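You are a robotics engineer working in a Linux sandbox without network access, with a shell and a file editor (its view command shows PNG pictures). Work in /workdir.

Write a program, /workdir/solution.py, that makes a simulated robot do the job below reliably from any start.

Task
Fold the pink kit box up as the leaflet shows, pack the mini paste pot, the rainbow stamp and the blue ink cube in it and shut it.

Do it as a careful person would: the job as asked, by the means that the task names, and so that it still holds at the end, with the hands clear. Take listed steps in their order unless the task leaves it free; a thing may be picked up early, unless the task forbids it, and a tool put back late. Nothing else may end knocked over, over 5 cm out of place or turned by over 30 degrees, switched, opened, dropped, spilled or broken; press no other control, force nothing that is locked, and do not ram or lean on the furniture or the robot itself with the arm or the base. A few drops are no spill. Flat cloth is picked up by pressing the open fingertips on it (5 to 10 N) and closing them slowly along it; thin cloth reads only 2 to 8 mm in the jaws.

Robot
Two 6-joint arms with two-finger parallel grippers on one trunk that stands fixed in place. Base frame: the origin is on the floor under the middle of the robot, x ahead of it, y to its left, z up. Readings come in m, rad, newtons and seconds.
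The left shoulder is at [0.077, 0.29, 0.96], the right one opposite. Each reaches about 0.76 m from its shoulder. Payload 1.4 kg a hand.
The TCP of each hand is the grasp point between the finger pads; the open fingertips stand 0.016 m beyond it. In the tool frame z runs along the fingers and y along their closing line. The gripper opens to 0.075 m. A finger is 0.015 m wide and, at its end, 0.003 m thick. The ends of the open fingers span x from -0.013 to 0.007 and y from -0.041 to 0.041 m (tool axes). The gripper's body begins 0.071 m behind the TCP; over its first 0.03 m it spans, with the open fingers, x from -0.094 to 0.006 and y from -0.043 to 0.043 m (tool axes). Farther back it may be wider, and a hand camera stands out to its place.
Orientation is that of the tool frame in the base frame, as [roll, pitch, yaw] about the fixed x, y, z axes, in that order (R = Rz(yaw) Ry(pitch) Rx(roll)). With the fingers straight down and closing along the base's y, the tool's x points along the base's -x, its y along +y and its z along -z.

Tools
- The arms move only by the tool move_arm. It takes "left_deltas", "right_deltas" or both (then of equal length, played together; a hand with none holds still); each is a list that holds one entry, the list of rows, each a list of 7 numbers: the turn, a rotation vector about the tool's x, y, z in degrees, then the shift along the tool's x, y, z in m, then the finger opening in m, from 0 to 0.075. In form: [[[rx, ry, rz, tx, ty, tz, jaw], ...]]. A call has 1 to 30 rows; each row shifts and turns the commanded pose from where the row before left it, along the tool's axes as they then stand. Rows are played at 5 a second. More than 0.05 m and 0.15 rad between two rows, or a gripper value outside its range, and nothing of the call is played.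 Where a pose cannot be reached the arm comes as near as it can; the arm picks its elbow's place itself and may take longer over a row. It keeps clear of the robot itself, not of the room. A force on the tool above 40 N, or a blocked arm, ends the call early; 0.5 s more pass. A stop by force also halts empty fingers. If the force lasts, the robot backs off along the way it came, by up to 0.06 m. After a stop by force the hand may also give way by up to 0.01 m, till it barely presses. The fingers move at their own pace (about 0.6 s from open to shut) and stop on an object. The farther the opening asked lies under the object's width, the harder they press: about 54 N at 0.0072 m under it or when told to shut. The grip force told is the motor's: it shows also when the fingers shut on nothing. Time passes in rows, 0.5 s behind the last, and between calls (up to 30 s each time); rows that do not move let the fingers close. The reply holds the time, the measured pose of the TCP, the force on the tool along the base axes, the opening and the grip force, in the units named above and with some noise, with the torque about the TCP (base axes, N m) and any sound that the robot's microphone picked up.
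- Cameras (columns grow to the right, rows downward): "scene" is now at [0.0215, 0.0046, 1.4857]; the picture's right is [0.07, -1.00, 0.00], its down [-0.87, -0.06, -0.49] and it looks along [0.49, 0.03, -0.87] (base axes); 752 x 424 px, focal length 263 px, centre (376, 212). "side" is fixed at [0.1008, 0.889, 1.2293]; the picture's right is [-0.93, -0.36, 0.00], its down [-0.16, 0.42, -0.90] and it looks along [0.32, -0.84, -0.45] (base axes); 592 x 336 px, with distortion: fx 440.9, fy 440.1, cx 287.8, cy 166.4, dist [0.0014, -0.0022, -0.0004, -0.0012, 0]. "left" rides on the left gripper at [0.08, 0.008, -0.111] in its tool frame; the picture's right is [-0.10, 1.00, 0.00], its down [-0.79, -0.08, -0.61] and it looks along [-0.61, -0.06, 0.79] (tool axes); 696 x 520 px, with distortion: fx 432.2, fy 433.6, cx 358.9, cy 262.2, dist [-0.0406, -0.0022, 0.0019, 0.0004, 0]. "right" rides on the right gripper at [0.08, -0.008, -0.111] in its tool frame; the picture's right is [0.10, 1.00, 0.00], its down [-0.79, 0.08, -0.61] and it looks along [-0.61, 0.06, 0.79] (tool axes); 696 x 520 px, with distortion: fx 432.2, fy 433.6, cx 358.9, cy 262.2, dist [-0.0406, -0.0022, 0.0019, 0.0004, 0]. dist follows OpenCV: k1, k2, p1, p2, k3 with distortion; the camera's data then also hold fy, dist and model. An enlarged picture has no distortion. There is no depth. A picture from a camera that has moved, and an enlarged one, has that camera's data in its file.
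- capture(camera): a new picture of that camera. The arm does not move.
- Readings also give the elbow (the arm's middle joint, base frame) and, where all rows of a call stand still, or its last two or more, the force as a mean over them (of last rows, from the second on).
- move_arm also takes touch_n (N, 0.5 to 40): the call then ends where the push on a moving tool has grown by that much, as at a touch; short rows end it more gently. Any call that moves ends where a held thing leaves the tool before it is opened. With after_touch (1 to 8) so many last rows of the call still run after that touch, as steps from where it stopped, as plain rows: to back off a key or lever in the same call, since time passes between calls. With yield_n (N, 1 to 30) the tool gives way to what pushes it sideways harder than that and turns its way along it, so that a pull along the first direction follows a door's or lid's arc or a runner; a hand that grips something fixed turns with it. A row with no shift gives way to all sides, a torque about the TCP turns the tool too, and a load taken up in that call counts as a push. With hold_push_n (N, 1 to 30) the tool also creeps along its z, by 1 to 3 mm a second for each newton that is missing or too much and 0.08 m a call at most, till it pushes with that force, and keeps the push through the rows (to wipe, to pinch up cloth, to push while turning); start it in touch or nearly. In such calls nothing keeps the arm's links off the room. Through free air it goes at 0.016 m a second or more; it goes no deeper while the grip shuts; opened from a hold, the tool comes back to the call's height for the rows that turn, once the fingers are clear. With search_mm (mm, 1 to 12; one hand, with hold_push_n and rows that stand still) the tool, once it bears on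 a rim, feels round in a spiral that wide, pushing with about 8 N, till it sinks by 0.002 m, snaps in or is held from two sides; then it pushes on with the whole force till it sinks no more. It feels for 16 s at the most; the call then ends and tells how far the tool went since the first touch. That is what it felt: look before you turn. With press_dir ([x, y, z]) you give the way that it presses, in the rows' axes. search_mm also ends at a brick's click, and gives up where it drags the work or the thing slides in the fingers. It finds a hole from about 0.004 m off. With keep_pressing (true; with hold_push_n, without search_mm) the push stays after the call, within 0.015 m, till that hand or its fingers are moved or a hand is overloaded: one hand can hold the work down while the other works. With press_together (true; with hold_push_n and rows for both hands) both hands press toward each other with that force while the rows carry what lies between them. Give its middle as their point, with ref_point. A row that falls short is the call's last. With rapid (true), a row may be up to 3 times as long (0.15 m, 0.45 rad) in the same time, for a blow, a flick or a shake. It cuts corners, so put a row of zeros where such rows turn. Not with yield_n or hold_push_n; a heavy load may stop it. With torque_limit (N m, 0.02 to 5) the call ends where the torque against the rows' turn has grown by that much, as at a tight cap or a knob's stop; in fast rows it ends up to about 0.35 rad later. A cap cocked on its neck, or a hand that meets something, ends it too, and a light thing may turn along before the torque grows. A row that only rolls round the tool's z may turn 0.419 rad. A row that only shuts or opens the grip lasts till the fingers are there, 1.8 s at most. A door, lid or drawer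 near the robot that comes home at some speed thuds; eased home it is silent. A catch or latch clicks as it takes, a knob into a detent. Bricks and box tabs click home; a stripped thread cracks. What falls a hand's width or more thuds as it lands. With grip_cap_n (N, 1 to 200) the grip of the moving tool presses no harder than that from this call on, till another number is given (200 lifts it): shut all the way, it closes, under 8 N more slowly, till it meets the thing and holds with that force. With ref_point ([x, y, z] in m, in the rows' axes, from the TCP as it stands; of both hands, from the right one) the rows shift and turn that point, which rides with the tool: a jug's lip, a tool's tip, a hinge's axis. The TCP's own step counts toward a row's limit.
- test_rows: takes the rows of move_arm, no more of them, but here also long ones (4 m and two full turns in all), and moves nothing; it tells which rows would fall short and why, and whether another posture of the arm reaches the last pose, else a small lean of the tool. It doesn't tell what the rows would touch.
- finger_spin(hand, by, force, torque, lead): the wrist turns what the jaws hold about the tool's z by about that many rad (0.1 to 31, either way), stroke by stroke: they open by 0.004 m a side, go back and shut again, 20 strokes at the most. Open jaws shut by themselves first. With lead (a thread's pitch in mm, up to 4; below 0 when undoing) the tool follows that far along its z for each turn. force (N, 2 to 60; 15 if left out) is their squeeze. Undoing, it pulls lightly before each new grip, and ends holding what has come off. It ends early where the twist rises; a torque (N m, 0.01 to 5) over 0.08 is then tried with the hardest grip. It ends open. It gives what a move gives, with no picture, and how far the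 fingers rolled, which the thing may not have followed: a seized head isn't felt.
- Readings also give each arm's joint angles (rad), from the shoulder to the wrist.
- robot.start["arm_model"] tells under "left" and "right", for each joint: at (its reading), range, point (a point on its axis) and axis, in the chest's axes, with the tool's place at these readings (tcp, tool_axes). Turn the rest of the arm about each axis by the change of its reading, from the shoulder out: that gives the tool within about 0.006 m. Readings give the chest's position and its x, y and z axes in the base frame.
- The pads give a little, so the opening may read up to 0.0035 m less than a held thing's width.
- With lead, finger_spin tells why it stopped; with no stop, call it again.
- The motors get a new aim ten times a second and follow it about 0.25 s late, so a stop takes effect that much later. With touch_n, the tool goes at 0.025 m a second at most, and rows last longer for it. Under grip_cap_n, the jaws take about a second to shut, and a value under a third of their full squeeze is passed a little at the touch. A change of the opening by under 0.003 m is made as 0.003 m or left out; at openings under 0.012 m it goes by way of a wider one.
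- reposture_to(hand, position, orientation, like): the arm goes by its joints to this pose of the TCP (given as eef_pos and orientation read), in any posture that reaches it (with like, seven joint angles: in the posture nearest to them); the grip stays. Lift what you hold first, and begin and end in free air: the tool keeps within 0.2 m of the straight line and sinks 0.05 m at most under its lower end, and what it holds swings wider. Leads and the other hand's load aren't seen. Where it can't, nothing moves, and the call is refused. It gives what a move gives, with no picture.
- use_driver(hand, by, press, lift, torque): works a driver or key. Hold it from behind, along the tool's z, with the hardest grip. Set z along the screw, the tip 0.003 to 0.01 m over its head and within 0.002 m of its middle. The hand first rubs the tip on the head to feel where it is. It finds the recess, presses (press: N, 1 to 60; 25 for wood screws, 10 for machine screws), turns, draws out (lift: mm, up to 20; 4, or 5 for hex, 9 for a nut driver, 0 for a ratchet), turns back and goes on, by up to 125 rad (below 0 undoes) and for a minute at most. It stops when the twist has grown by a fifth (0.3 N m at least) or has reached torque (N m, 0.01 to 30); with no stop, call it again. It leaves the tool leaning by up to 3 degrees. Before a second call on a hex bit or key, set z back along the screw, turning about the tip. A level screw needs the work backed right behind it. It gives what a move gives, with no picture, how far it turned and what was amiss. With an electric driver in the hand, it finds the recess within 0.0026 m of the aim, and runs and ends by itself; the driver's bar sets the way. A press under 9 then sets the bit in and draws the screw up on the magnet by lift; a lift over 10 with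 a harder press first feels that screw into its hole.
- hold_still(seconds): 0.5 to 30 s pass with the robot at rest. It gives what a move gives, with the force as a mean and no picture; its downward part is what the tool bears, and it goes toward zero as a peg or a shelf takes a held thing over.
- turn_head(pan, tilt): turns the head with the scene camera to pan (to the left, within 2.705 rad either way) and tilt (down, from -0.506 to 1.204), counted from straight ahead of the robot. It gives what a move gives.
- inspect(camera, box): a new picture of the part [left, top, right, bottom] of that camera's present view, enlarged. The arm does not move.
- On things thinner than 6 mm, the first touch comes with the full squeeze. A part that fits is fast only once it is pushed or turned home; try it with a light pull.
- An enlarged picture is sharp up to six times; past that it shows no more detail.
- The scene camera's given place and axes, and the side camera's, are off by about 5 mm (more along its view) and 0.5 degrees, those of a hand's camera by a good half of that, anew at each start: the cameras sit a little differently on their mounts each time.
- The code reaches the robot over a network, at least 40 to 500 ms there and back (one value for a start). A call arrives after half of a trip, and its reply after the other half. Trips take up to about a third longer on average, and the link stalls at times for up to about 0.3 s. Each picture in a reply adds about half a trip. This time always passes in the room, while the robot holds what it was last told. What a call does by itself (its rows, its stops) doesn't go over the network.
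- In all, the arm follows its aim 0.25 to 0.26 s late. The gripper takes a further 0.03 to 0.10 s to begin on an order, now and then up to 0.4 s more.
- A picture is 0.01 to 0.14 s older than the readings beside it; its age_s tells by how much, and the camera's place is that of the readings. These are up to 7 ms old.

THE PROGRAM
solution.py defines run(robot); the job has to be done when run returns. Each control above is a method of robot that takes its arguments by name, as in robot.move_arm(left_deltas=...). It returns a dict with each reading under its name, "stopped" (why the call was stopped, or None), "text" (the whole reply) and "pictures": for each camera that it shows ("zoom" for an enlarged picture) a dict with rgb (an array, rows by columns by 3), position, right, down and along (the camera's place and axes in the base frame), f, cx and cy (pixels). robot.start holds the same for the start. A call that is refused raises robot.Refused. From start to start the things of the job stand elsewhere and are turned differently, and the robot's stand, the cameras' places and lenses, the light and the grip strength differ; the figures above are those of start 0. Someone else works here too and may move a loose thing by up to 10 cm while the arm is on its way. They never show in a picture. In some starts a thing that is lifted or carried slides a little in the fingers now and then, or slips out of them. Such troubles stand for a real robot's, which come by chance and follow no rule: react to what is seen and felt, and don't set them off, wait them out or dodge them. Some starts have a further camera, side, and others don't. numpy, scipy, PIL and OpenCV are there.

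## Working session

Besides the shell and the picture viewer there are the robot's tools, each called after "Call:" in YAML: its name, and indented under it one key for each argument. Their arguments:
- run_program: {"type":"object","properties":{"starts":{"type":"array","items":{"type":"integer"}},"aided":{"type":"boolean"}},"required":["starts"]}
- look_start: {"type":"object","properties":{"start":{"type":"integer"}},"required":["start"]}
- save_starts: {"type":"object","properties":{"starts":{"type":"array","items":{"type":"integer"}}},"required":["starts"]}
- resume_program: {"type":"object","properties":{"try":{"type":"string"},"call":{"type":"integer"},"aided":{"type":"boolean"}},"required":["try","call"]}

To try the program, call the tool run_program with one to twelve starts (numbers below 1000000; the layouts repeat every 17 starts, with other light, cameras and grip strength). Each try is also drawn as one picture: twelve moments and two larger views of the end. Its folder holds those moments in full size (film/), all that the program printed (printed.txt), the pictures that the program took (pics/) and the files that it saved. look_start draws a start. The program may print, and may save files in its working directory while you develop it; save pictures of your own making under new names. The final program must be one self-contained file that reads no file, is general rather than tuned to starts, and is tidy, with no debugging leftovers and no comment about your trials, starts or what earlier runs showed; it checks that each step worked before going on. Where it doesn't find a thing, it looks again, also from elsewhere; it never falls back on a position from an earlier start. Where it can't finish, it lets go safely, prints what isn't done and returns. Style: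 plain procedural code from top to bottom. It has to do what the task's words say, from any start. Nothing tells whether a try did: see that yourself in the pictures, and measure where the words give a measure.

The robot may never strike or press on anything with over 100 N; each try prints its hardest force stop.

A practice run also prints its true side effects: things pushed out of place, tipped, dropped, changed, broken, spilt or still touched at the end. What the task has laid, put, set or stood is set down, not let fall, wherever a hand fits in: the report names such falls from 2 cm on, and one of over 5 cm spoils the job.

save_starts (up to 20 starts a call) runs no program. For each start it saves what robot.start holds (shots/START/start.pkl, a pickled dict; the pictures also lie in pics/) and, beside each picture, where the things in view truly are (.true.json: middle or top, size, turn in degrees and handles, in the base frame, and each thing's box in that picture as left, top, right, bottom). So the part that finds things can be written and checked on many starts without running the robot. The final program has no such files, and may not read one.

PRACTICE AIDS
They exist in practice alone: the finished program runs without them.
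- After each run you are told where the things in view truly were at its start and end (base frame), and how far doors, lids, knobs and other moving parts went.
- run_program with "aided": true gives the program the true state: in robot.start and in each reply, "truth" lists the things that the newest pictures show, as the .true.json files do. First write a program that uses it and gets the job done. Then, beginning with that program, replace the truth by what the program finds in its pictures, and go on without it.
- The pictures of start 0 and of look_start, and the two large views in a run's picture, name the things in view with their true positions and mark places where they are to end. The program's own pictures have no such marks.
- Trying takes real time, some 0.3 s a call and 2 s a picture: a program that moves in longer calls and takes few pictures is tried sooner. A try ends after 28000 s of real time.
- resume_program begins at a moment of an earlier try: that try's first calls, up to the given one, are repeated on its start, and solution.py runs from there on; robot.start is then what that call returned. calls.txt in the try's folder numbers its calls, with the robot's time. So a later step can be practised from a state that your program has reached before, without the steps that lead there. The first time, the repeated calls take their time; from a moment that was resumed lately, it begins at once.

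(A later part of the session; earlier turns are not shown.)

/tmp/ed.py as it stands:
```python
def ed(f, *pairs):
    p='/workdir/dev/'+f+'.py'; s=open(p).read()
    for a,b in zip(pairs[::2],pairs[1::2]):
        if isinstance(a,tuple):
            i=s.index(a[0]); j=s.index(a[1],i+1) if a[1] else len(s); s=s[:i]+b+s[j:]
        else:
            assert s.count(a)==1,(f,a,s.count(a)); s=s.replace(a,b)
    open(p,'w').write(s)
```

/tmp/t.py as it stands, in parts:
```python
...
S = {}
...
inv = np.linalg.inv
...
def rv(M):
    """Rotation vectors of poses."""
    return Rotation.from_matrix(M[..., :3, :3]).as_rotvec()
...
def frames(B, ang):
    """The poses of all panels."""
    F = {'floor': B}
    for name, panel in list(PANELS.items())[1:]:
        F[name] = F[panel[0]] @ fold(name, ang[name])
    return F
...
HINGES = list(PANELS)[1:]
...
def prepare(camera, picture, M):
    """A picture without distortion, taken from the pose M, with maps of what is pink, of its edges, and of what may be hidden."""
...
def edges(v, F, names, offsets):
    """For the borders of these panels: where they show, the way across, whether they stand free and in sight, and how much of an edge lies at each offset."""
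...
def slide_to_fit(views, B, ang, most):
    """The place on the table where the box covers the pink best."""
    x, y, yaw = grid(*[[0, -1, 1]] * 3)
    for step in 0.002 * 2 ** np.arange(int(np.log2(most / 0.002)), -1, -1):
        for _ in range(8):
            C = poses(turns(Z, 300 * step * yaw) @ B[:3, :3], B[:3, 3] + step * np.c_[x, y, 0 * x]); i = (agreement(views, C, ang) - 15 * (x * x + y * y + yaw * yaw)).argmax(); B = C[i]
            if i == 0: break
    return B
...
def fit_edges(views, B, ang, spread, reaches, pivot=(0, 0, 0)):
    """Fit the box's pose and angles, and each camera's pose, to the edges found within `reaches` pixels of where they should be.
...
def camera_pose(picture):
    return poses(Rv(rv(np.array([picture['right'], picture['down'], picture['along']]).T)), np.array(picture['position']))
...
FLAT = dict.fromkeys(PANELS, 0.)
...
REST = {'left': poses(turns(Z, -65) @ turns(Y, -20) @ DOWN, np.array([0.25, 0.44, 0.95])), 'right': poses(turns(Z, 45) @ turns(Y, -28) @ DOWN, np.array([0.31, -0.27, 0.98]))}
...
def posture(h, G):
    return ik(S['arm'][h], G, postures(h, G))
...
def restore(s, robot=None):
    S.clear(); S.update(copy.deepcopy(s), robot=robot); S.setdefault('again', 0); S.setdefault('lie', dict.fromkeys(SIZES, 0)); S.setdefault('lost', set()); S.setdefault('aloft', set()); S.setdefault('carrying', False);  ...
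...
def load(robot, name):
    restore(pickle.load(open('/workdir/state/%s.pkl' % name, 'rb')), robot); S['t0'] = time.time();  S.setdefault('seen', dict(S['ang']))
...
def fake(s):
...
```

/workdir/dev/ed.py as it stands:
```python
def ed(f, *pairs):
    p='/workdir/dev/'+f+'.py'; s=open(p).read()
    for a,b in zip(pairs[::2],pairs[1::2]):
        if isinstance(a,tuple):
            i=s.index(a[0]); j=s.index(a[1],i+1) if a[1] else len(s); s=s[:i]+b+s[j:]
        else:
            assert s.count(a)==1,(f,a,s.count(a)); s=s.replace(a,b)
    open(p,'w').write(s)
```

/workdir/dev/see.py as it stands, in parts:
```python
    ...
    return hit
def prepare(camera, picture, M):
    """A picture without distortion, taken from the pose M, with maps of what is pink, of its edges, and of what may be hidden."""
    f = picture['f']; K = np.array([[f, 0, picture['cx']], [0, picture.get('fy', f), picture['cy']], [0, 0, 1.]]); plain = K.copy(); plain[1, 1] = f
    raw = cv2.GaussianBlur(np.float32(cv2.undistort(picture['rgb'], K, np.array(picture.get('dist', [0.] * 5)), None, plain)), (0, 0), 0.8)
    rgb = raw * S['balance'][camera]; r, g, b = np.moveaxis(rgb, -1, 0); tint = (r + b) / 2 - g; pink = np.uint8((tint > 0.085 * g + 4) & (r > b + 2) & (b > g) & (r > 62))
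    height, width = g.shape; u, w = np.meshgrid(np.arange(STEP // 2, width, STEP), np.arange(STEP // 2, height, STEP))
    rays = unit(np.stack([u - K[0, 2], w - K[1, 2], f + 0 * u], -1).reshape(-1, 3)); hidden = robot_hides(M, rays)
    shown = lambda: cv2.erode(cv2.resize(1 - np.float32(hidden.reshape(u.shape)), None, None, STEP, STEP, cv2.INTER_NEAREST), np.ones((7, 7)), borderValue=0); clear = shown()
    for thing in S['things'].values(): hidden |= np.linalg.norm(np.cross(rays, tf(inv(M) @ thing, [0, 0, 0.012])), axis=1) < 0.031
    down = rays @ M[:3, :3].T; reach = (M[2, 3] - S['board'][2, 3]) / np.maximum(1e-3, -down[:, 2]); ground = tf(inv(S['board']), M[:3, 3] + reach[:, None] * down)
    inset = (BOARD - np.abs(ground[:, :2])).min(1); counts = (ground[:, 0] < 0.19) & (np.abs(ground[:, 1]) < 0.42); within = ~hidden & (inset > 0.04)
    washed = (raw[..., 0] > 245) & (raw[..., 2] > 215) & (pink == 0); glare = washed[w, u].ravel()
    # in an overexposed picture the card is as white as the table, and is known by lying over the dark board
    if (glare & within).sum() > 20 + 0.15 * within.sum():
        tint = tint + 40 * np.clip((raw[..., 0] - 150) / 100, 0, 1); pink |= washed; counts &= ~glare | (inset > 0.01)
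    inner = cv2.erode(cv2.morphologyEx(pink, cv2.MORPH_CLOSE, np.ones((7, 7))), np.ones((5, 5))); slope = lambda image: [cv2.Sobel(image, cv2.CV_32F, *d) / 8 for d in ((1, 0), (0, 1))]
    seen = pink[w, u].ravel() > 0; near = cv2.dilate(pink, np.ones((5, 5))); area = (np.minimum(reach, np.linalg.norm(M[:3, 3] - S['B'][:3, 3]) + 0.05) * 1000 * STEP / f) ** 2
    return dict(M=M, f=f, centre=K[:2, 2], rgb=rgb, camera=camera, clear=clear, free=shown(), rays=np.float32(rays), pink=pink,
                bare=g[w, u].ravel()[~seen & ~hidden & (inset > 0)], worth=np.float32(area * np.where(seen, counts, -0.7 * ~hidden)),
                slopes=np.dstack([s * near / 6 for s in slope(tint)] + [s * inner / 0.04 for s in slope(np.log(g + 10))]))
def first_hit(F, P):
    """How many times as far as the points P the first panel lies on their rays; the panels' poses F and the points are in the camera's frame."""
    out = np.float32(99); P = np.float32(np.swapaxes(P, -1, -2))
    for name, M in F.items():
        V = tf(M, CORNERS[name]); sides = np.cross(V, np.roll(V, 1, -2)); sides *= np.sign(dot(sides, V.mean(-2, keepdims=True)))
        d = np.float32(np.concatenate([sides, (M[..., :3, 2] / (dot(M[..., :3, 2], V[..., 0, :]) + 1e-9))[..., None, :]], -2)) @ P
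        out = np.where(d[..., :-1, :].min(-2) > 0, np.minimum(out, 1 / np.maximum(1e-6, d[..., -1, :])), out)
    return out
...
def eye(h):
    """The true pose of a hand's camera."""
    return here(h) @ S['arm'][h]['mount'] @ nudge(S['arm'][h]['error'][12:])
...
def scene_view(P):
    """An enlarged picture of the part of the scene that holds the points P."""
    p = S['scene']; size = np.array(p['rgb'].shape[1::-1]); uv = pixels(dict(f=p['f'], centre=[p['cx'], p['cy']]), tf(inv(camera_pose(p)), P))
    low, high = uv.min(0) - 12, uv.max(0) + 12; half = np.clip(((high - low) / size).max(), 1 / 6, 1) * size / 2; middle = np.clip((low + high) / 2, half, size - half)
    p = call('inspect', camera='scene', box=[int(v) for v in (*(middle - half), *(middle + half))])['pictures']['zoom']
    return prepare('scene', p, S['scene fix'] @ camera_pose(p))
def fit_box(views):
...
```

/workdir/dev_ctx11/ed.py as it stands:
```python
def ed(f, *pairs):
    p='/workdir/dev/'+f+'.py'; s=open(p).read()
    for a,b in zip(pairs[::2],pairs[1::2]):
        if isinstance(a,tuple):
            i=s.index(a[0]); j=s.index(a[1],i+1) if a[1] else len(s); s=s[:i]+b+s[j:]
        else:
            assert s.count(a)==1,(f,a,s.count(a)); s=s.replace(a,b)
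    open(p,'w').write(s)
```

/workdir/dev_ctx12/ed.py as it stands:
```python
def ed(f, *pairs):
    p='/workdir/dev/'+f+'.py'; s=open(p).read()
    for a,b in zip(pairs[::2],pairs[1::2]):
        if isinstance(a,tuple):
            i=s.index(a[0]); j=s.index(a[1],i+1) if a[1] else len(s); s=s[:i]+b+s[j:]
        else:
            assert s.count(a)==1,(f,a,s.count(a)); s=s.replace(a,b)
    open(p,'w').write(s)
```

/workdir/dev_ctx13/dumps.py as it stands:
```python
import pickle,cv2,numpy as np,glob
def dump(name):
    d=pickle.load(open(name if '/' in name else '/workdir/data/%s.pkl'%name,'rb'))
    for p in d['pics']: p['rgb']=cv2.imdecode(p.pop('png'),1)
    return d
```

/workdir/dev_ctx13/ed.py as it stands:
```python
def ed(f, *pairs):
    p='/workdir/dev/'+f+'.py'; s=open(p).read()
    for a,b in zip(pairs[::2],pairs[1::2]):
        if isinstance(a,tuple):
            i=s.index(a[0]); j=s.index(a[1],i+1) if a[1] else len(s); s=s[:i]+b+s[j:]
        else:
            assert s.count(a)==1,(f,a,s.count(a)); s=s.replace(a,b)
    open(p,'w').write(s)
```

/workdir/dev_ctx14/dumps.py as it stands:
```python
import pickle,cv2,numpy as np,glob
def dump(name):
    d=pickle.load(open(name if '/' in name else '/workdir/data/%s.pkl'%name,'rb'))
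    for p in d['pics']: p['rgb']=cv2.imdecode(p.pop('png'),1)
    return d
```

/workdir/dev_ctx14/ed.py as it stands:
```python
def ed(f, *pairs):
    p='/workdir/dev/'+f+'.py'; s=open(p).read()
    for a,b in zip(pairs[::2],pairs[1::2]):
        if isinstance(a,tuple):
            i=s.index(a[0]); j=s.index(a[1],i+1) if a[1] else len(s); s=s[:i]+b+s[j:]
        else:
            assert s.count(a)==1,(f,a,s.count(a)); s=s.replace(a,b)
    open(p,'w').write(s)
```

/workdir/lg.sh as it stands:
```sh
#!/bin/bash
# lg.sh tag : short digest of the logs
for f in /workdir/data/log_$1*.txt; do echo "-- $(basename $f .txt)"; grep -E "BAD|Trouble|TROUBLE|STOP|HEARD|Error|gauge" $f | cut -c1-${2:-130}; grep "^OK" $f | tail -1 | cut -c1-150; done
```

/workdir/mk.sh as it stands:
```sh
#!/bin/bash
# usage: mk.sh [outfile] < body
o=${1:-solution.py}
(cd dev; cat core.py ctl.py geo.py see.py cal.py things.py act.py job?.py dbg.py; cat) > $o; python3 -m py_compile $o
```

Call:
save_starts:
  starts: [1035]

```text
shots/1035: start.pkl, pics/000_scene.true.json, pics/000_right.true.json, pics/000_left.true.json, pics/000_side.true.json
```

```bash
cd /workdir; cat > /tmp/b.txt <<'E'
import glob, json
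fake(1035); S['things'] = {}; h = 'left'; a = S['arm'][h]; S['arm']['right']['q'] = posture('right', REST['right']); ims = []
for f in sorted(glob.glob('/workdir/runs/066_start1035/pics/*_left.png'))[1:13]:
    p = json.load(open(f[:-3] + 'json')); p['rgb'] = cv2.imread(f)[..., ::-1].copy(); M = camera_pose(p); a['q'] = posture(h, M @ inv(a['mount']))
    v = prepare(h, p, M); v['M'] = S['B'] @ inv(slide_to_fit([v], S['B'], FLAT, 0.032)) @ v['M']; M1 = v['M']
    _, _, cov, off = fit_edges([v], S['B'], FLAT, np.r_[np.zeros(6 + len(HINGES)), [0.07] * 3, [0.03] * 3], (24, 16, 8, 4, 2, 2)); D = inv(M) @ v['M']
    print(f[-12:], v['pink'].mean().round(2), len(off), (np.abs(off) < 0.5).mean().round(2), np.median(off).round(2), np.degrees(rv(D)).round(1), (1e3 * D[:3, 3]).round())
    im = np.ascontiguousarray(np.clip(v['rgb'], 0, 255).astype(np.uint8)[:, :, ::-1]); uv, n, shown, g, _ = edges(v, frames(inv(v['M']) @ S['B'], FLAT), HINGES, np.arange(-1, 1.1, .5))
    for q, s, t in zip(uv, shown, g.max(1)):
        if s: cv2.circle(im, tuple(np.round(q * 16).astype(int)), 40, (0, 200, 0) if t > .45 else (0, 0, 255), -1, cv2.LINE_AA, 4)
    ims.append(cv2.resize(im, None, fx=0.5, fy=0.5))
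cv2.imwrite('/tmp/a.png', np.vstack([np.hstack(ims[i:i + 4]) for i in (0, 4, 8)]))
E
./mk.sh /tmp/t.py < /tmp/b.txt; OMP_NUM_THREADS=1 timeout 550 python3 /tmp/t.py
```

```text
008_left.png 0.44 212 0.89 0.05 [-1.9 -0.2 -0.2] [ 3. -1.  3.]
011_left.png 0.63 106 0.86 0.04 [2.1 0.5 0.1] [-3.  4. -7.]
014_left.png 0.52 137 0.93 0.01 [-1.3 -0.5 -0.8] [-1. -4. -4.]
016_left.png 0.64 75 0.8 0.01 [-1.1 -1.   0.2] [-2. -7. -4.]
019_left.png 0.53 121 0.94 0.01 [-0.2 -1.4 -1. ] [ 3.  1. -4.]
021_left.png 0.54 121 0.97 0.02 [-0.  -2.5  0.6] [-1. -8. -2.]
025_left.png 0.53 127 0.94 0.05 [-0.4 -1.7 -0.2] [ 2. -6. -3.]
028_left.png 0.53 142 0.91 0.01 [2.  0.1 1.1] [ 4.  3. -1.]
030_left.png 0.62 109 0.83 0.03 [1.9 0.8 0. ] [-6. 10. -7.]
033_left.png 0.66 134 0.91 0.02 [1.2 1.5 1.3] [-1.  3. -1.]
035_left.png 0.54 123 0.94 0.03 [1.  1.  0.3] [ -6.   2. -10.]
042_left.png 0.42 219 0.91 0.02 [-2.  -0.3 -0.5] [ 2. -2.  3.]
```

View /tmp/a.png

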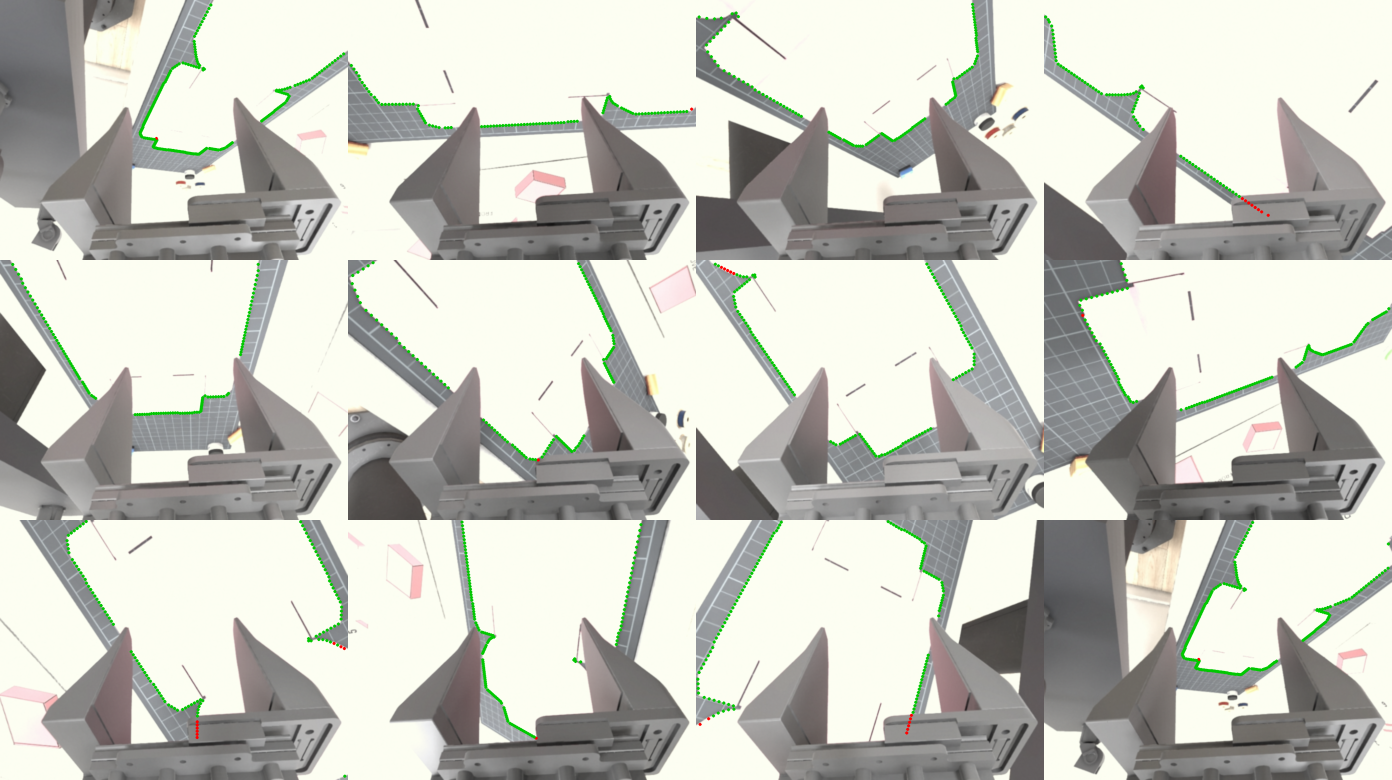

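```bash
cd /workdir/dev; python3 - <<'E'
from ed import ed
ed('see', "    if (glare & within).sum() > 20 + 0.15 * within.sum():\n", "    if (glare & within).sum() > 40 + 0.2 * within.sum(): S['dazzled'].add(camera)\n    if camera in S['dazzled']:\n")
ed('ctl', "aloft=set(), ", "aloft=set(), dazzled=set(), ")
ed('dbg', "S.setdefault('again', 0); ", "S.setdefault('again', 0); S.setdefault('dazzled', set()); ")
E
cd ..; cat > /tmp/b.txt <<'E'
import glob, json, random
src = open('/workdir/dev/see.py').read(); src = src[src.index('def prepare('):src.index('def first_hit')].replace("    # in an over", "    return (glare & within).sum(), within.sum()\n    # in an over"); exec(src)
from dumps import dump
out = []; fs = glob.glob('/workdir/data/[ghijk]*_0*.pkl'); random.seed(0); random.shuffle(fs)
for f in fs[:700]:
    d = dump(f); restore(d['prior'])
    for p, c in zip(d['pics'], ('scene',) + tuple(d['hands'])):
        n, m = prepare(c, p, eye(c) if c in H else S['scene fix'] @ camera_pose(p)); out.append((n / (40 + 0.2 * m), f.split('/')[-1], c, int(n), int(m)))
print(len(fs), len(out)); print(*sorted(out)[::-1][:10], sep='\n')
E
./mk.sh /tmp/t.py < /tmp/b.txt; OMP_NUM_THREADS=1 timeout 550 python3 /tmp/t.py; sed -i "s/'j'/'l'/" dev/fresh.txt; ./mk.sh < dev/fresh.txt
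```

```text
1220 1652
(np.float64(0.38653366583541143), 'h12_0114.pkl', 'left', 124, 1404)
(np.float64(0.3368683718028696), 'h12_0482.pkl', 'left', 108, 1403)
(np.float64(0.10544815465729349), 'h8_0116.pkl', 'right', 36, 1507)
(np.float64(0.09269356597600872), 'h16_0245.pkl', 'right', 34, 1634)
(np.float64(0.08050847457627118), 'h16_0276.pkl', 'right', 19, 980)
(np.float64(0.07743362831858407), 'h16_0411.pkl', 'right', 28, 1608)
(np.float64(0.07641921397379912), 'h16_0160.pkl', 'right', 21, 1174)
(np.float64(0.0689479060265577), 'h8_0677.pkl', 'right', 27, 1758)
(np.float64(0.0430045871559633), 'h8_0282.pkl', 'right', 15, 1544)
(np.float64(0.03461128860489883), 'h16_0083.pkl', 'right', 13, 1678)
```

```bash
cd /workdir/dev; python3 - <<'E'
from ed import ed
ed('see', "    if (glare & within).sum() > 40", "    if camera in H and (glare & within).sum() > 40")
E
cd ..; ./mk.sh < dev/fresh.txt
```

```text
(no output)
```

Call:
run_program:
  starts: [1035,1020,1034,1032]
  aided: true

```text
start 1035: the program ran to its end; ended at 1279 s after 653 calls; force stops 0; side effects: none; picture: runs/072_start1035/film.png
truly, at the start (base frame, m): pink kit box middle [0.423, 0.161, 0.739], turned -2.0 degrees; mini paste pot middle [0.526, -0.204, 0.752], turned -79.0 degrees; pink kit box inside top [0.423, 0.162, 0.74], turned -2.0 degrees; rainbow stamp middle [0.582, -0.141, 0.747], turned 49.0 degrees; blue ink cube middle [0.287, -0.193, 0.748], turned -24.0 degrees; pink kit box left front ear middle [0.311, 0.054, 0.739], turned to -0.0 degrees (shut 90.0, open 0.0); pink kit box left side middle [0.316, 0.166, 0.739], turned to -0.0 degrees (shut 90.0, open 0.0); pink kit box front wall middle [0.418, 0.05, 0.739], turned to -0.0 degrees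 (shut 90.0, open 0.0); pink kit box inner wall middle [0.415, -0.006, 0.739], turned to -0.0 degrees (shut 90.0, open 0.0); pink kit box wall top middle [0.417, 0.022, 0.739], turned to -0.0 degrees (shut 90.0, open 0.0); black project board middle [0.428, 0.172, 0.734], turned -92.0 degrees; pink kit box left back ear middle [0.321, 0.275, 0.739], turned to 0.0 degrees (shut 90.0, open 0.0); red ribbon reel middle [0.55, -0.37, 0.739], turned -90.0 degrees; pink kit box back wall middle [0.427, 0.272, 0.739], turned to -0.0 degrees (shut 90.0, open 0.0); pink kit box right front ear middle [0.525, 0.045, 0.739], turned to -0.0 degrees (shut 90.0, open 0.0); pink kit box right side middle [0.53, 0.156, 0.739], turned to -0.0 degrees (shut 90.0, open 0.0)
truly, at the end (base frame, m): pink kit box middle [0.376, 0.031, 0.739], turned 4.0 degrees; mini paste pot middle [0.342, -0.001, 0.754], turned -167.0 degrees; pink kit box inside top [0.376, 0.032, 0.74], turned 4.0 degrees; rainbow stamp middle [0.338, 0.061, 0.751], turned 94.0 degrees; blue ink cube middle [0.409, 0.003, 0.75], turned -85.0 degrees; pink kit box wall top middle [0.383, -0.051, 0.791], turned to 86.6 degrees (shut 90.0, open 0.0); pink kit box left front ear middle [0.331, -0.055, 0.765], turned to 89.6 degrees (shut 90.0, open 0.0); pink kit box front wall middle [0.383, -0.054, 0.765], turned to 89.5 degrees (shut 90.0, open 0.0); pink kit box inner wall middle [0.382, -0.048, 0.766], turned to 92.5 degrees (shut 90.0, open 0.0); pink kit box lid flap middle [0.382, -0.045, 0.763], turned to 86.1 degrees (shut 90.0, open 0.0); pink kit box right front ear middle [0.434, -0.047, 0.765], turned to 89.6 degrees (shut 90.0, open 0.0); red ribbon reel middle [0.55, -0.37, 0.739], turned -90.0 degrees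; pink kit box left side middle [0.295, 0.025, 0.765], turned to 89.9 degrees (shut 90.0, open 0.0); pink kit box left lid wing middle [0.3, 0.027, 0.767], turned to 92.5 degrees (shut 90.0, open 0.0); pink kit box lid middle [0.376, 0.036, 0.788], turned to 93.8 degrees (shut 90.0, open 0.0); pink kit box left back ear middle [0.317, 0.109, 0.765], turned to 89.5 degrees (shut 90.0, open 0.0)
truly, parts that move: pink kit box left front ear turns from 90 (shut) to 0 (open) degrees: -0 at the start, -6.9 to 159.5 on the way, 89.6 at the end; pink kit box left side turns from 90 (shut) to 0 (open) degrees: -0 at the start, -0 to 144 on the way, 89.9 at the end; pink kit box front wall turns from 90 (shut) to 0 (open) degrees: -0 at the start, -0 to 90.7 on the way, 89.5 at the end; pink kit box inner wall turns from 90 (shut) to 0 (open) degrees: -0 at the start, -0 to 106.3 on the way, 92.5 at the end; pink kit box wall top turns from 90 (shut) to 0 (open) degrees: -0 at the start, -0 to 101.8 on the way, 86.6 at the end; pink kit box left back ear turns from 90 (shut) to 0 (open) degrees: 0 at the start, -7.3 to 152.3 on the way, 89.5 at the end; pink kit box back wall turns from 90 (shut) to 0 (open) degrees: -0 at the start, -9.2 to 90.5 on the way, 90.4 at the end; pink kit box right front ear turns from 90 (shut) to 0 (open) degrees: -0 at the start, -6.9 to 148.6 on the way, 89.6 at the end

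start 1020: the program ran to its end; ended at 1265 s after 629 calls; force stops 0; side effects: none; picture: runs/072_start1020/film.png
truly, at the start (base frame, m): pink kit box middle [0.322, 0.087, 0.739], turned 34.0 degrees; mini paste pot middle [0.407, -0.169, 0.749], turned -32.0 degrees; pink kit box inside top [0.321, 0.088, 0.74], turned 34.0 degrees; rainbow stamp middle [0.496, -0.224, 0.749], turned 139.0 degrees; blue ink cube middle [0.641, 0.037, 0.748], turned -88.0 degrees; pink kit box left front ear middle [0.294, -0.065, 0.739], turned to -0.0 degrees (shut 90.0, open 0.0); pink kit box back wall middle [0.261, 0.18, 0.739], turned to -0.0 degrees (shut 90.0, open 0.0); black project board middle [0.367, 0.105, 0.734], turned -44.0 degrees; pink kit box right side middle [0.411, 0.146, 0.739], turned to -0.0 degrees (shut 90.0, open 0.0); pink kit box right back ear middle [0.35, 0.238, 0.739], turned to 0.0 degrees (shut 90.0, open 0.0); pink kit box left side middle [0.232, 0.028, 0.739], turned to -0.0 degrees (shut 90.0, open 0.0); pink kit box inner wall middle [0.414, -0.052, 0.739], turned to 0.0 degrees (shut 90.0, open 0.0); pink kit box wall top middle [0.399, -0.029, 0.739], turned to 0.0 degrees (shut 90.0, open 0.0); pink kit box left back ear middle [0.172, 0.12, 0.739], turned to 0.0 degrees (shut 90.0, open 0.0); pink kit box front wall middle [0.383, -0.005, 0.739], turned to -0.0 degrees (shut 90.0, open 0.0); pink kit box lid middle [0.201, 0.269, 0.739], turned to 0.0 degrees (shut 90.0, open 0.0)
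truly, at the end (base frame, m): pink kit box middle [0.385, 0.028, 0.739], turned 5.0 degrees; mini paste pot middle [0.349, -0.006, 0.754], turned -71.0 degrees; pink kit box inside top [0.384, 0.029, 0.74], turned 5.0 degrees; rainbow stamp middle [0.347, 0.059, 0.751], turned -175.0 degrees; blue ink cube middle [0.418, 0.002, 0.75], turned -85.0 degrees; shut purple tin middle [0.085, 0.552, 0.74], turned -33.0 degrees; shut green tin middle [0.164, 0.624, 0.74], turned -40.0 degrees; pink kit box wall top middle [0.392, -0.054, 0.791], turned to 88.1 degrees (shut 90.0, open 0.0); pink kit box left front ear middle [0.34, -0.059, 0.765], turned to 89.6 degrees (shut 90.0, open 0.0); pink kit box front wall middle [0.392, -0.057, 0.765], turned to 89.5 degrees (shut 90.0, open 0.0); pink kit box inner wall middle [0.392, -0.052, 0.766], turned to 91.1 degrees (shut 90.0, open 0.0); pink kit box lid flap middle [0.391, -0.048, 0.763], turned to 85.5 degrees (shut 90.0, open 0.0); shut orange tin middle [0.082, 0.636, 0.74], turned -65.0 degrees; pink kit box right front ear middle [0.443, -0.05, 0.765], turned to 89.6 degrees (shut 90.0, open 0.0); pink kit box left side middle [0.304, 0.021, 0.765], turned to 89.5 degrees (shut 90.0, open 0.0); pink kit box left lid wing middle [0.308, 0.024, 0.767], turned to 92.0 degrees (shut 90.0, open 0.0)
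truly, parts that move: pink kit box left front ear turns from 90 (shut) to 0 (open) degrees: -0 at the start, -6.4 to 158.7 on the way, 89.6 at the end; pink kit box back wall turns from 90 (shut) to 0 (open) degrees: -0 at the start, -3.5 to 90.5 on the way, 90.2 at the end; pink kit box right side turns from 90 (shut) to 0 (open) degrees: -0 at the start, -0 to 144.8 on the way, 89.7 at the end; pink kit box right back ear turns from 90 (shut) to 0 (open) degrees: 0 at the start, -8.8 to 172 on the way, 95.9 at the end; pink kit box left side turns from 90 (shut) to 0 (open) degrees: -0 at the start, -0 to 143.7 on the way, 89.5 at the end; pink kit box inner wall turns from 90 (shut) to 0 (open) degrees: 0 at the start, 0 to 105.5 on the way, 91.1 at the end; pink kit box wall top turns from 90 (shut) to 0 (open) degrees: 0 at the start, 0 to 99 on the way, 88.1 at the end; pink kit box left back ear turns from 90 (shut) to 0 (open) degrees: 0 at the start, -6.9 to 152.1 on the way, 90 at the end

start 1034: the program ran to its end; ended at 1247 s after 677 calls; force stops 0; side effects: none; picture: runs/072_start1034/film.png
truly, at the start (base frame, m): pink kit box middle [0.305, 0.149, 0.739], turned 47.0 degrees; mini paste pot middle [0.38, -0.117, 0.752], turned 37.0 degrees; pink kit box inside top [0.304, 0.15, 0.74], turned 47.0 degrees; rainbow stamp middle [0.571, -0.079, 0.749], turned -131.0 degrees; blue ink cube middle [0.611, 0.099, 0.746], turned 66.0 degrees; pink kit box left front ear middle [0.313, -0.005, 0.739], turned to -0.0 degrees (shut 90.0, open 0.0); black project board middle [0.3, 0.161, 0.734], turned -43.0 degrees; pink kit box back wall middle [0.224, 0.225, 0.739], turned to -0.0 degrees (shut 90.0, open 0.0);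 pink kit box inner wall middle [0.427, 0.035, 0.739], turned to 0.0 degrees (shut 90.0, open 0.0); pink kit box right side middle [0.378, 0.228, 0.739], turned to -0.0 degrees (shut 90.0, open 0.0); pink kit box wall top middle [0.407, 0.054, 0.739], turned to -0.0 degrees (shut 90.0, open 0.0); pink kit box left side middle [0.232, 0.071, 0.739], turned to -0.0 degrees (shut 90.0, open 0.0); pink kit box right back ear middle [0.298, 0.303, 0.739], turned to 0.0 degrees (shut 90.0, open 0.0); pink kit box front wall middle [0.386, 0.074, 0.739], turned to -0.0 degrees (shut 90.0, open 0.0); pink kit box left back ear middle [0.152, 0.147, 0.739], turned to 0.0 degrees (shut 90.0, open 0.0); pink kit box right front ear middle [0.459, 0.151, 0.739], turned to -0.0 degrees (shut 90.0, open 0.0)
truly, at the end (base frame, m): pink kit box middle [0.382, 0.027, 0.739], turned 5.0 degrees; mini paste pot middle [0.342, 0.058, 0.754], turned -94.0 degrees; pink kit box inside top [0.382, 0.028, 0.74], turned 5.0 degrees; rainbow stamp middle [0.411, 0.064, 0.751], turned -175.0 degrees; blue ink cube middle [0.352, -0.002, 0.75], turned 94.0 degrees; pink kit box wall top middle [0.39, -0.055, 0.791], turned to 84.0 degrees (shut 90.0, open 0.0); pink kit box left front ear middle [0.338, -0.06, 0.765], turned to 89.6 degrees (shut 90.0, open 0.0); pink kit box front wall middle [0.39, -0.057, 0.765], turned to 89.5 degrees (shut 90.0, open 0.0); pink kit box inner wall middle [0.39, -0.052, 0.766], turned to 95.2 degrees (shut 90.0, open 0.0); pink kit box lid flap middle [0.389, -0.049, 0.763], turned to 86.0 degrees (shut 90.0, open 0.0); box leaflet middle [0.55, 0.417, 0.863], turned -54.0 degrees; pink kit box right front ear middle [0.442, -0.05, 0.765], turned to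 89.6 degrees (shut 90.0, open 0.0); black project board middle [0.3, 0.161, 0.734], turned -43.0 degrees; pink kit box left side middle [0.302, 0.02, 0.765], turned to 89.5 degrees (shut 90.0, open 0.0); pink kit box left lid wing middle [0.306, 0.022, 0.767], turned to 92.4 degrees (shut 90.0, open 0.0); pink kit box lid middle [0.382, 0.032, 0.788], turned to 94.0 degrees (shut 90.0, open 0.0)
truly, parts that move: pink kit box left front ear turns from 90 (shut) to 0 (open) degrees: -0 at the start, -6.4 to 160.2 on the way, 89.6 at the end; pink kit box back wall turns from 90 (shut) to 0 (open) degrees: -0 at the start, -3.9 to 90.5 on the way, 90.5 at the end; pink kit box inner wall turns from 90 (shut) to 0 (open) degrees: 0 at the start, 0 to 107.2 on the way, 95.2 at the end; pink kit box right side turns from 90 (shut) to 0 (open) degrees: -0 at the start, -0 to 144.2 on the way, 89.5 at the end; pink kit box wall top turns from 90 (shut) to 0 (open) degrees: -0 at the start, -0 to 93.9 on the way, 84 at the end; pink kit box left side turns from 90 (shut) to 0 (open) degrees: -0 at the start, -0 to 143.5 on the way, 89.5 at the end; pink kit box right back ear turns from 90 (shut) to 0 (open) degrees: 0 at the start, -7.8 to 172 on the way, 94.9 at the end; pink kit box front wall turns from 90 (shut) to 0 (open) degrees: -0 at the start, -0 to 90.8 on the way, 89.5 at the end

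start 1032: the program ran to its end; ended at 1466 s after 676 calls; force stops 0; side effects: none; picture: runs/072_start1032/film.png
truly, at the start (base frame, m): pink kit box middle [0.413, 0.103, 0.739], turned 1.0 degrees; mini paste pot middle [0.65, -0.176, 0.748], turned -10.0 degrees; pink kit box inside top [0.413, 0.104, 0.74], turned 1.0 degrees; rainbow stamp middle [0.574, -0.135, 0.749], turned 14.0 degrees; blue ink cube middle [0.323, -0.214, 0.748], turned -120.0 degrees; pink kit box left side middle [0.306, 0.1, 0.739], turned to -0.0 degrees (shut 90.0, open 0.0); pink kit box left front ear middle [0.309, -0.011, 0.739], turned to -0.0 degrees (shut 90.0, open 0.0); pink kit box left back ear middle [0.303, 0.21, 0.739], turned to 0.0 degrees (shut 90.0, open 0.0); pink kit box inner wall middle [0.417, -0.064, 0.739], turned to 0.0 degrees (shut 90.0, open 0.0); pink kit box front wall middle [0.415, -0.008, 0.739], turned to -0.0 degrees (shut 90.0, open 0.0); pink kit box wall top middle [0.416, -0.036, 0.739], turned to -0.0 degrees (shut 90.0, open 0.0); pink kit box back wall middle [0.41, 0.214, 0.739], turned to -0.0 degrees (shut 90.0, open 0.0); black project board middle [0.471, 0.091, 0.734], turned -89.0 degrees; pink kit box left lid wing middle [0.309, 0.322, 0.739], turned to 0.0 degrees (shut 90.0, open 0.0); pink kit box right side middle [0.52, 0.106, 0.739], turned to -0.0 degrees (shut 90.0, open 0.0); pink kit box right front ear middle [0.522, -0.006, 0.739], turned to -0.0 degrees (shut 90.0, open 0.0)
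truly, at the end (base frame, m): pink kit box middle [0.382, 0.029, 0.739], turned 6.0 degrees; mini paste pot middle [0.416, 0.007, 0.754], turned -5.0 degrees; pink kit box inside top [0.381, 0.03, 0.74], turned 6.0 degrees; rainbow stamp middle [0.359, -0.003, 0.751], turned 6.0 degrees; blue ink cube middle [0.348, 0.061, 0.75], turned -174.0 degrees; pink kit box wall top middle [0.39, -0.053, 0.791], turned to 89.6 degrees (shut 90.0, open 0.0); pink kit box left front ear middle [0.338, -0.058, 0.765], turned to 89.6 degrees (shut 90.0, open 0.0); pink kit box front wall middle [0.39, -0.055, 0.765], turned to 89.5 degrees (shut 90.0, open 0.0); pink kit box inner wall middle [0.389, -0.05, 0.765], turned to 89.6 degrees (shut 90.0, open 0.0); pink kit box lid flap middle [0.389, -0.047, 0.763], turned to 86.5 degrees (shut 90.0, open 0.0); pink kit box right front ear middle [0.441, -0.048, 0.765], turned to 89.6 degrees (shut 90.0, open 0.0); pink kit box left side middle [0.301, 0.021, 0.765], turned to 90.1 degrees (shut 90.0, open 0.0); pink kit box left lid wing middle [0.305, 0.023, 0.767], turned to 91.8 degrees (shut 90.0, open 0.0); pink kit box lid middle [0.381, 0.034, 0.788], turned to 93.5 degrees (shut 90.0, open 0.0); pink kit box left back ear middle [0.321, 0.105, 0.765], turned to 90.9 degrees (shut 90.0, open 0.0); pink kit box back wall middle [0.373, 0.114, 0.765], turned to 88.7 degrees (shut 90.0, open 0.0)
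truly, parts that move: pink kit box left side turns from 90 (shut) to 0 (open) degrees: -0 at the start, -0 to 143.5 on the way, 90.1 at the end; pink kit box left front ear turns from 90 (shut) to 0 (open) degrees: -0 at the start, -6.4 to 157.8 on the way, 89.6 at the end; pink kit box left back ear turns from 90 (shut) to 0 (open) degrees: 0 at the start, -6.5 to 170.6 on the way, 90.9 at the end; pink kit box inner wall turns from 90 (shut) to 0 (open) degrees: 0 at the start, 0 to 103 on the way, 89.6 at the end; pink kit box front wall turns from 90 (shut) to 0 (open) degrees: -0 at the start, -0 to 90.7 on the way, 89.5 at the end; pink kit box wall top turns from 90 (shut) to 0 (open) degrees: -0 at the start, -0 to 102.9 on the way, 89.6 at the end; pink kit box back wall turns from 90 (shut) to 0 (open) degrees: -0 at the start, -0.3 to 90.6 on the way, 88.7 at the end; pink kit box left lid wing turns from 90 (shut) to 0 (open) degrees: 0 at the start, 0 to 158.9 on the way, 91.8 at the end
```

```bash
cd /workdir; ./lg.sh l 170
```

```text
-- log_l0
gauge [-0.5  0.4 -0.4] board [-2.1  2.   0. ] 0.41 [-0.   0.   0.2  1.1  0.1 -1.3] [ 0.5  0.2  0.1 -0.7  1.9  1.1]
HEARD 347 heard: click, click
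OK shut the lid 629 fw=90 wt=90 iw=90 bw=87 l=91 flap=92 ls=90 lfe=90 lbe=79 llw=95 rs=90 rfe=90 rbe=96 rlw=87 1313s
-- log_l12
gauge [-3.5 -0.6 -0.9] board [-3.1 -6.2  0. ] 0.32 [-0.1  0.3  0.   1.8 -1.   1.1] [-0.2  0.7 -0.  -0.1 -0.4  0.3]
HEARD 353 heard: click, click
LOOK 676 lr  B 2/0.2>1/0.0 flap 88>92(86) lbe 92>79(91) llw 95>95(92) BAD
OK shut the lid 676 fw=90 wt=90 iw=90 bw=87 l=92 flap=92 ls=90 lfe=90 lbe=79 llw=95 rs=90 rfe=90 rbe=99 rlw=93 1475s
-- log_l14
gauge [ 0.1  0.1 -0.7] board [-1.5  1.7  0. ] 0.07 [0.2 0.3 0.2 1.5 0.3 0.6] [-0.1  0.4  0.2 -0.2 -0.5  1.9]
Trouble: the hands find no way to fold the left front ear
HEARD 388 heard: click, click
LOOK 540 l H B 3/2.8>5/3.4 [-2, -2, -4][-3, 0, 0] l 5>16(7) BAD
LOOK 637 l H B 3/0.4>3/0.1 l 3>3(7) flap 61>67(59) rlw 95>90(93) BAD
OK shut the lid 677 fw=90 wt=90 iw=90 bw=87 l=92 flap=88 ls=90 lfe=90 lbe=80 llw=95 rs=90 rfe=90 rbe=95 rlw=88 1302s
-- log_l15
gauge [ 1.1 -0.8 -0.4] board [-1.7 -8.8 -0. ] -0.25 [-0.4  0.   0.4  1.6 -1.3 -0.2] [ 0.3  0.1  0.4 -2.3 -0.7  4.2]
LOOK 301 l  B 1/0.0>0/0.0 fw 26>39(22) BAD
LOOK 314 r H B 1/0.1>0/0.0 fw 39>29(22) iw -6>-11(0) BAD
HEARD 355 heard: click, click
LOOK 461 l H B 3/0.8>7/1.4 [2, -6, -2][-1, 0, 0] lbe 87>81(87) BAD
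LOOK 467 l H B 3/0.4>5/1.6 [2, -4, -2][-1, 0, 0] BAD
LOOK 499 l H B 3/1.2>6/0.8 [2, -5, -2][-1, 0, 0] lbe 86>82(87) stamp 5? BAD
LOOK 506 l H B 4/1.0>4/1.9 [2, -3, -1][-2, 0, 1] rbe 98>96(99) stamp 5? BAD
Trouble: the mini paste pot is not to be seen
OK shut the lid 653 fw=90 wt=90 iw=90 bw=87 l=92 flap=88 ls=90 lfe=90 lbe=83 llw=94 rs=90 rfe=90 rbe=99 rlw=95 1335s
```

```bash
cd /workdir; cat dev/job3.py; cat dev/main.py dev/head.py
```

```text
# ---- the front wall -----------------------------------------------------------------------
def on_face(name, ang, r):
    """The point of a panel's outer face that lies r from the middle of its crease, in the box's frame."""
    at, out, _ = crease(name)
    return tf(frames(np.eye(4), {**S['ang'], **ang})[name], at + r * out - CARD / 2 * Z)
def leaning(point, lean):
    """A tool that stands on a point and leans toward the box's front, with its fingers shutting across the front wall."""
    return poses(turns(X, lean) @ DOWN, point)
def variants(P):
    """The motion P shifted along the wall, slanted and turned about, with the cost of each."""
    along, slant, flip = grid([-0.04, -0.02, 0, 0.02], np.arange(-30, 31, 10), [0, 180])
    G = moved(np.array(P) @ poses(turns(Y, slant) @ turns(Z, flip), np.zeros((len(flip), 3)), [0.001, 0, 0.015])[:, None], along[:, None, None] * X)
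    return S['B'] @ G, 15 * np.abs(along) + np.abs(slant) / 20
def rolled(a, b):
    """The angles of the front wall's three panels when it stands at a and the inner wall is turned against it by b."""
    top = min(0.85 * b, 97)
    return {'front wall': a, 'wall top': top, 'inner wall': b - top}
def front_angles():
    """The front wall's angle, and the inner wall's against it."""
    return S['ang']['front wall'], S['ang']['wall top'] + S['ang']['inner wall']
def roll_motions():
    """Shut fingers push the front wall up and roll the inner wall over it."""
    a, b = front_angles(); steps = [(t, b) for t in np.linspace(a, 72, 4)] + [(90, t) for t in np.linspace(b, 150, 9)]
    P = [leaning(on_face('inner wall', rolled(a, b), 0.02), np.interp(b, [20, 150], [55, 12])) for a, b in steps]; P = [moved(P[0], [0, -0.045, 0.04]), moved(P[0], [0, -0.045, -0.003])] + P
    b = np.radians([0, 0] + [b for _, b in steps]); push = np.c_[0 * b, np.cos(b), -np.sin(b)] * np.interp(range(len(b)), [2, 3, 6, 8], [0, 1.2, 1.2, 8])[:, None]
    return *variants(P), push @ S['B'][:3, :3].T
def squeeze_motions(a):
    """One finger pushes the front wall up; the other then draws the inner wall down against it."""
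    P = [leaning(on_face('front wall', rolled(t, 0), 0.03), np.interp(t, [a, 90], [max(38, 92 - a), 38])) @ poses(np.eye(3), 0.035 * Y) for t in np.linspace(a, 90, 4)]; jaws = [0.07] * 6
    P = [backed(moved(P[0], -0.008 * Y), 0.06), moved(P[0], -0.008 * Y)] + P
    for b, r, low in ((80, 0.033, 0.03), (95, 0.033, 0.028), (110, 0.033, 0.026), (125, 0.034, 0.024), (140, 0.034, 0.022), (155, 0.035, 0.02), (168, 0.035, 0.018)):
        inner, outer = on_face('inner wall', rolled(90, b), r), on_face('front wall', rolled(90, b), low); span = inner - outer
        P.append(leaning((inner + outer) / 2, np.degrees(np.arctan2(span[2], span[1])))); jaws.append(np.linalg.norm(span))
    return *variants(P), np.array(jaws)
def roll_front():
    """The left hand braces the near side; the right one rolls the inner wall over, squeezes it shut and seats its tabs."""
    h = 'right'; wall = 'left side'; a, b = front_angles(); fresh = b < 70; Q, cost, jaws = squeeze_motions(50 if fresh else min(a, 88)); rival = []
    if fresh:
        G, price, push = roll_motions(); some = [0, 1, 2, 6, 9, 12, 14]; G = G[choose('roll the inner wall', h, G[:, some], 0, price, [cloud()] + [cloud(FRONT)] * 6, 0.002, [])]
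        cost = cost + np.abs(postures(h, Q[:, -1]) - postures(h, G[-1]))[:, 5]; rival = [swept(h, G[some], 0)]
    i = choose('squeeze the front wall', h, Q, jaws, cost, cloud(FRONT), 0.002, []); rival = np.vstack(rival + [swept(h, Q[i, ::2], jaws[::2])])
    grips, cost = wall_grips(wall); P, near = hold_motions(wall, [state(ang={wall: 89.5})], grips)
    j = choose('brace', 'left', P, 0.012, cost + 30 * np.maximum(0, 0.03 - grips[:, 1, 3]), near, 0.002, rival)
    rest(h); was = S['B']; grasp('left', wall, P[j, 1]); follow([state()], {'left': -12 * Z})
    if fresh: roll(h, inv(was) @ G, push @ was[:3, :3])
    else: brace()
    squeeze(h, i); seat(h); let_go('left')
def brace():
    """Bring the held near side upright and press the box down by it."""
    follow([state(ang={'left side': 89.5})], {'left': -12 * Z}); rep('left', 'braced')
def roll(h, G, push):
    """Roll the inner wall over by the motion G, with these pushes (both in the box's frame)."""
    travel(h, S['B'] @ G[0], 0); look_again('floor', h, 0.008); G, push = S['B'] @ G, push @ S['B'][:3, :3].T
    line(right=G[1]); settle(h, 0.002); line(right=list(G[2:6]), step=1, push={h: push[2:6]}); rep(h, 'up'); brace()
    for k in range(6, len(G), 3): line(right=list(G[k:k + 3]), step=1, turn=20, push={h: push[k:k + 3]})
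    bear(h, push[-1], unit(push[-1])); rep(h, 'borne'); dwell(2)
    line(right=list(G[-2:-6:-1]), step=1, turn=20, push={h: push[-2:-6:-1] * [[0.6], [0.4], [0.2], [0]]}); line(right=moved(G[-5], 0.05 * Z), step=0.015); rep(h, 'off')
    S['ang'].update({**rolled(50, 85), 'right side': max(84, S['ang']['right side'])})
def squeeze(h, i):
    """Straddle the rolled front wall, push it upright and draw the inner wall down against it."""
    plan = lambda: squeeze_motions(min(S['ang']['front wall'], 88)); Q, _, jaws = plan(); travel(h, Q[i, 0], jaws[0]); look_again('floor', h, 0.008)
    if front_angles()[1] < 60: raise Trouble('the inner wall has not rolled over')
    Q = plan()[0][i]; line(right=Q[1]); settle(h, 0.002); rep(h, 'at'); inward = S['B'][:3, 1]
    line(right=list(Q[2:6]), step=1, turn=20, push={h: np.outer([0, 2, 3, 4], inward)}); rep(h, 'up')
    for k in range(6, len(Q)): line(right=Q[k], step=0.006, jaws={h: jaws[k]}, push={h: 3 * inward - np.interp(k, [6, 9, 12], [1, 4, 1]) * Z})
    rep(h, 'squeezed'); S['ang'].update(dict.fromkeys(FRONT + SIDES, 90)); unsure(*FRONT, *SIDES); mark('squeezed')
def seat(h):
    """Squeeze the doubled wall shut and draw its inner half down with a light grip; if the tabs do not click, press on its top."""
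    S['heard'] = ''; grip(h, 0, 200); dwell(1); rep(h, 'shut'); took(h, 'front wall'); press(h)
    grip(h, 0, 12); dwell(1); press(h, -12 * Z, 3); A = aim(h); press(h, -22 * Z, 3); dwell(1); rep(h, 'down')
    press(h, rows=3); grip(h, 0.02, 200); rep(h, 'open'); del S['held'][h]
    top = poses(A[:3, :3], tf(A, TIP) + (S['B'][2, 3] + 0.054 - tf(A, TIP)[2]) * Z + 0.001 * S['B'][:3, 1], TIP); line(right=moved(top, 0.012 * Z), step=0.015)
    for force in (18, 28):
        if 'click' in S['heard']: break
        grip(h, 0); settle(h, 0.001); line(right=top, step=0.004); press(h, -force * Z, 4); dwell(1); rep(h, 'pressed'); press(h, rows=3); line(right=moved(top, 0.012 * Z))
    line(right=moved(top, 0.04 * Z), step=0.015); S['locked'] = 'click' in S['heard']
def raise_front():
    """Give the flat front wall its first bend by tipping the box onto it, then roll it."""
    if S['ang']['front wall'] < 15:
        way = lambda: [raised('front wall', a) for a in np.linspace(S['ang']['front wall'], 48, 7)]
        h = hold('left side', way()[3::3], H, -0.03); states = way(); follow(states, {h: -4 * Z}); rep(h, 'raised'); dwell(2)
        follow([(B, {**ang, 'front wall': max(24, ang['front wall'])}) for B, ang in states[-2::-1]]); rep(h, 'down'); hands_off(); look(*H)
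    roll_front()
def run(robot):
    """Do the job, or take the hands away and say what is left."""
    setup(robot); todo = steps()
    if attempt(get_ready) or attempt(get_ready): do_job(todo)
    if todo: hands_off(); print('Not done:', '; '.join(step[0] for step in todo))
"""Fold the pink kit box as the leaflet shows, pack the paste pot, the stamp and the ink cube in it, and shut it.

The box is modelled as flat panels on hinges. Its pose and the hinges' angles are fitted to the cameras' pictures
before and after each step, and each motion is picked from many candidates by reach and clearance. The arms are soft
and their readings are off, so they are first calibrated against the flat blank and then driven with a lead for
friction, sag and the force that they are to exert. Folded card springs back, so each crease is bent well past its
place and held there a while.

Poses are 4x4 matrices in the base frame, lengths are in metres, hinge angles in degrees and joint angles in radians.
`h` names a hand, `a` is its arm's record, `G` a pose of its tool, `B` a pose of the box and `v` a prepared picture.

All that is known about the room is kept in the dictionary S:
    B, ang      the box's pose and the angles of its hinges
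    seen        the angles as the cameras last confirmed them
    locked      whether the front wall's tabs have clicked home
    board       the pose of the project board; `place` is where the box is folded on it
    things, lie the loose things' poses, and which way up each lies
    missing     the things that have to be looked for; `lost` ones may have tipped over
    aloft       the things that were picked up and have not been set down by hand since
    carrying    whether a loose thing is in the fingers
    held        for each hand that grips the box: the panel, and the tool's pose on it
    arm         each arm's model, calibration, aim and measured state
    r, heard    the latest reply, and the sounds that the replies told of
    scene       a whole picture of the scene camera; `scene fix` corrects that camera's pose
    balance     each camera's white balance
    again       how often the present step has been tried in vain
"""
```

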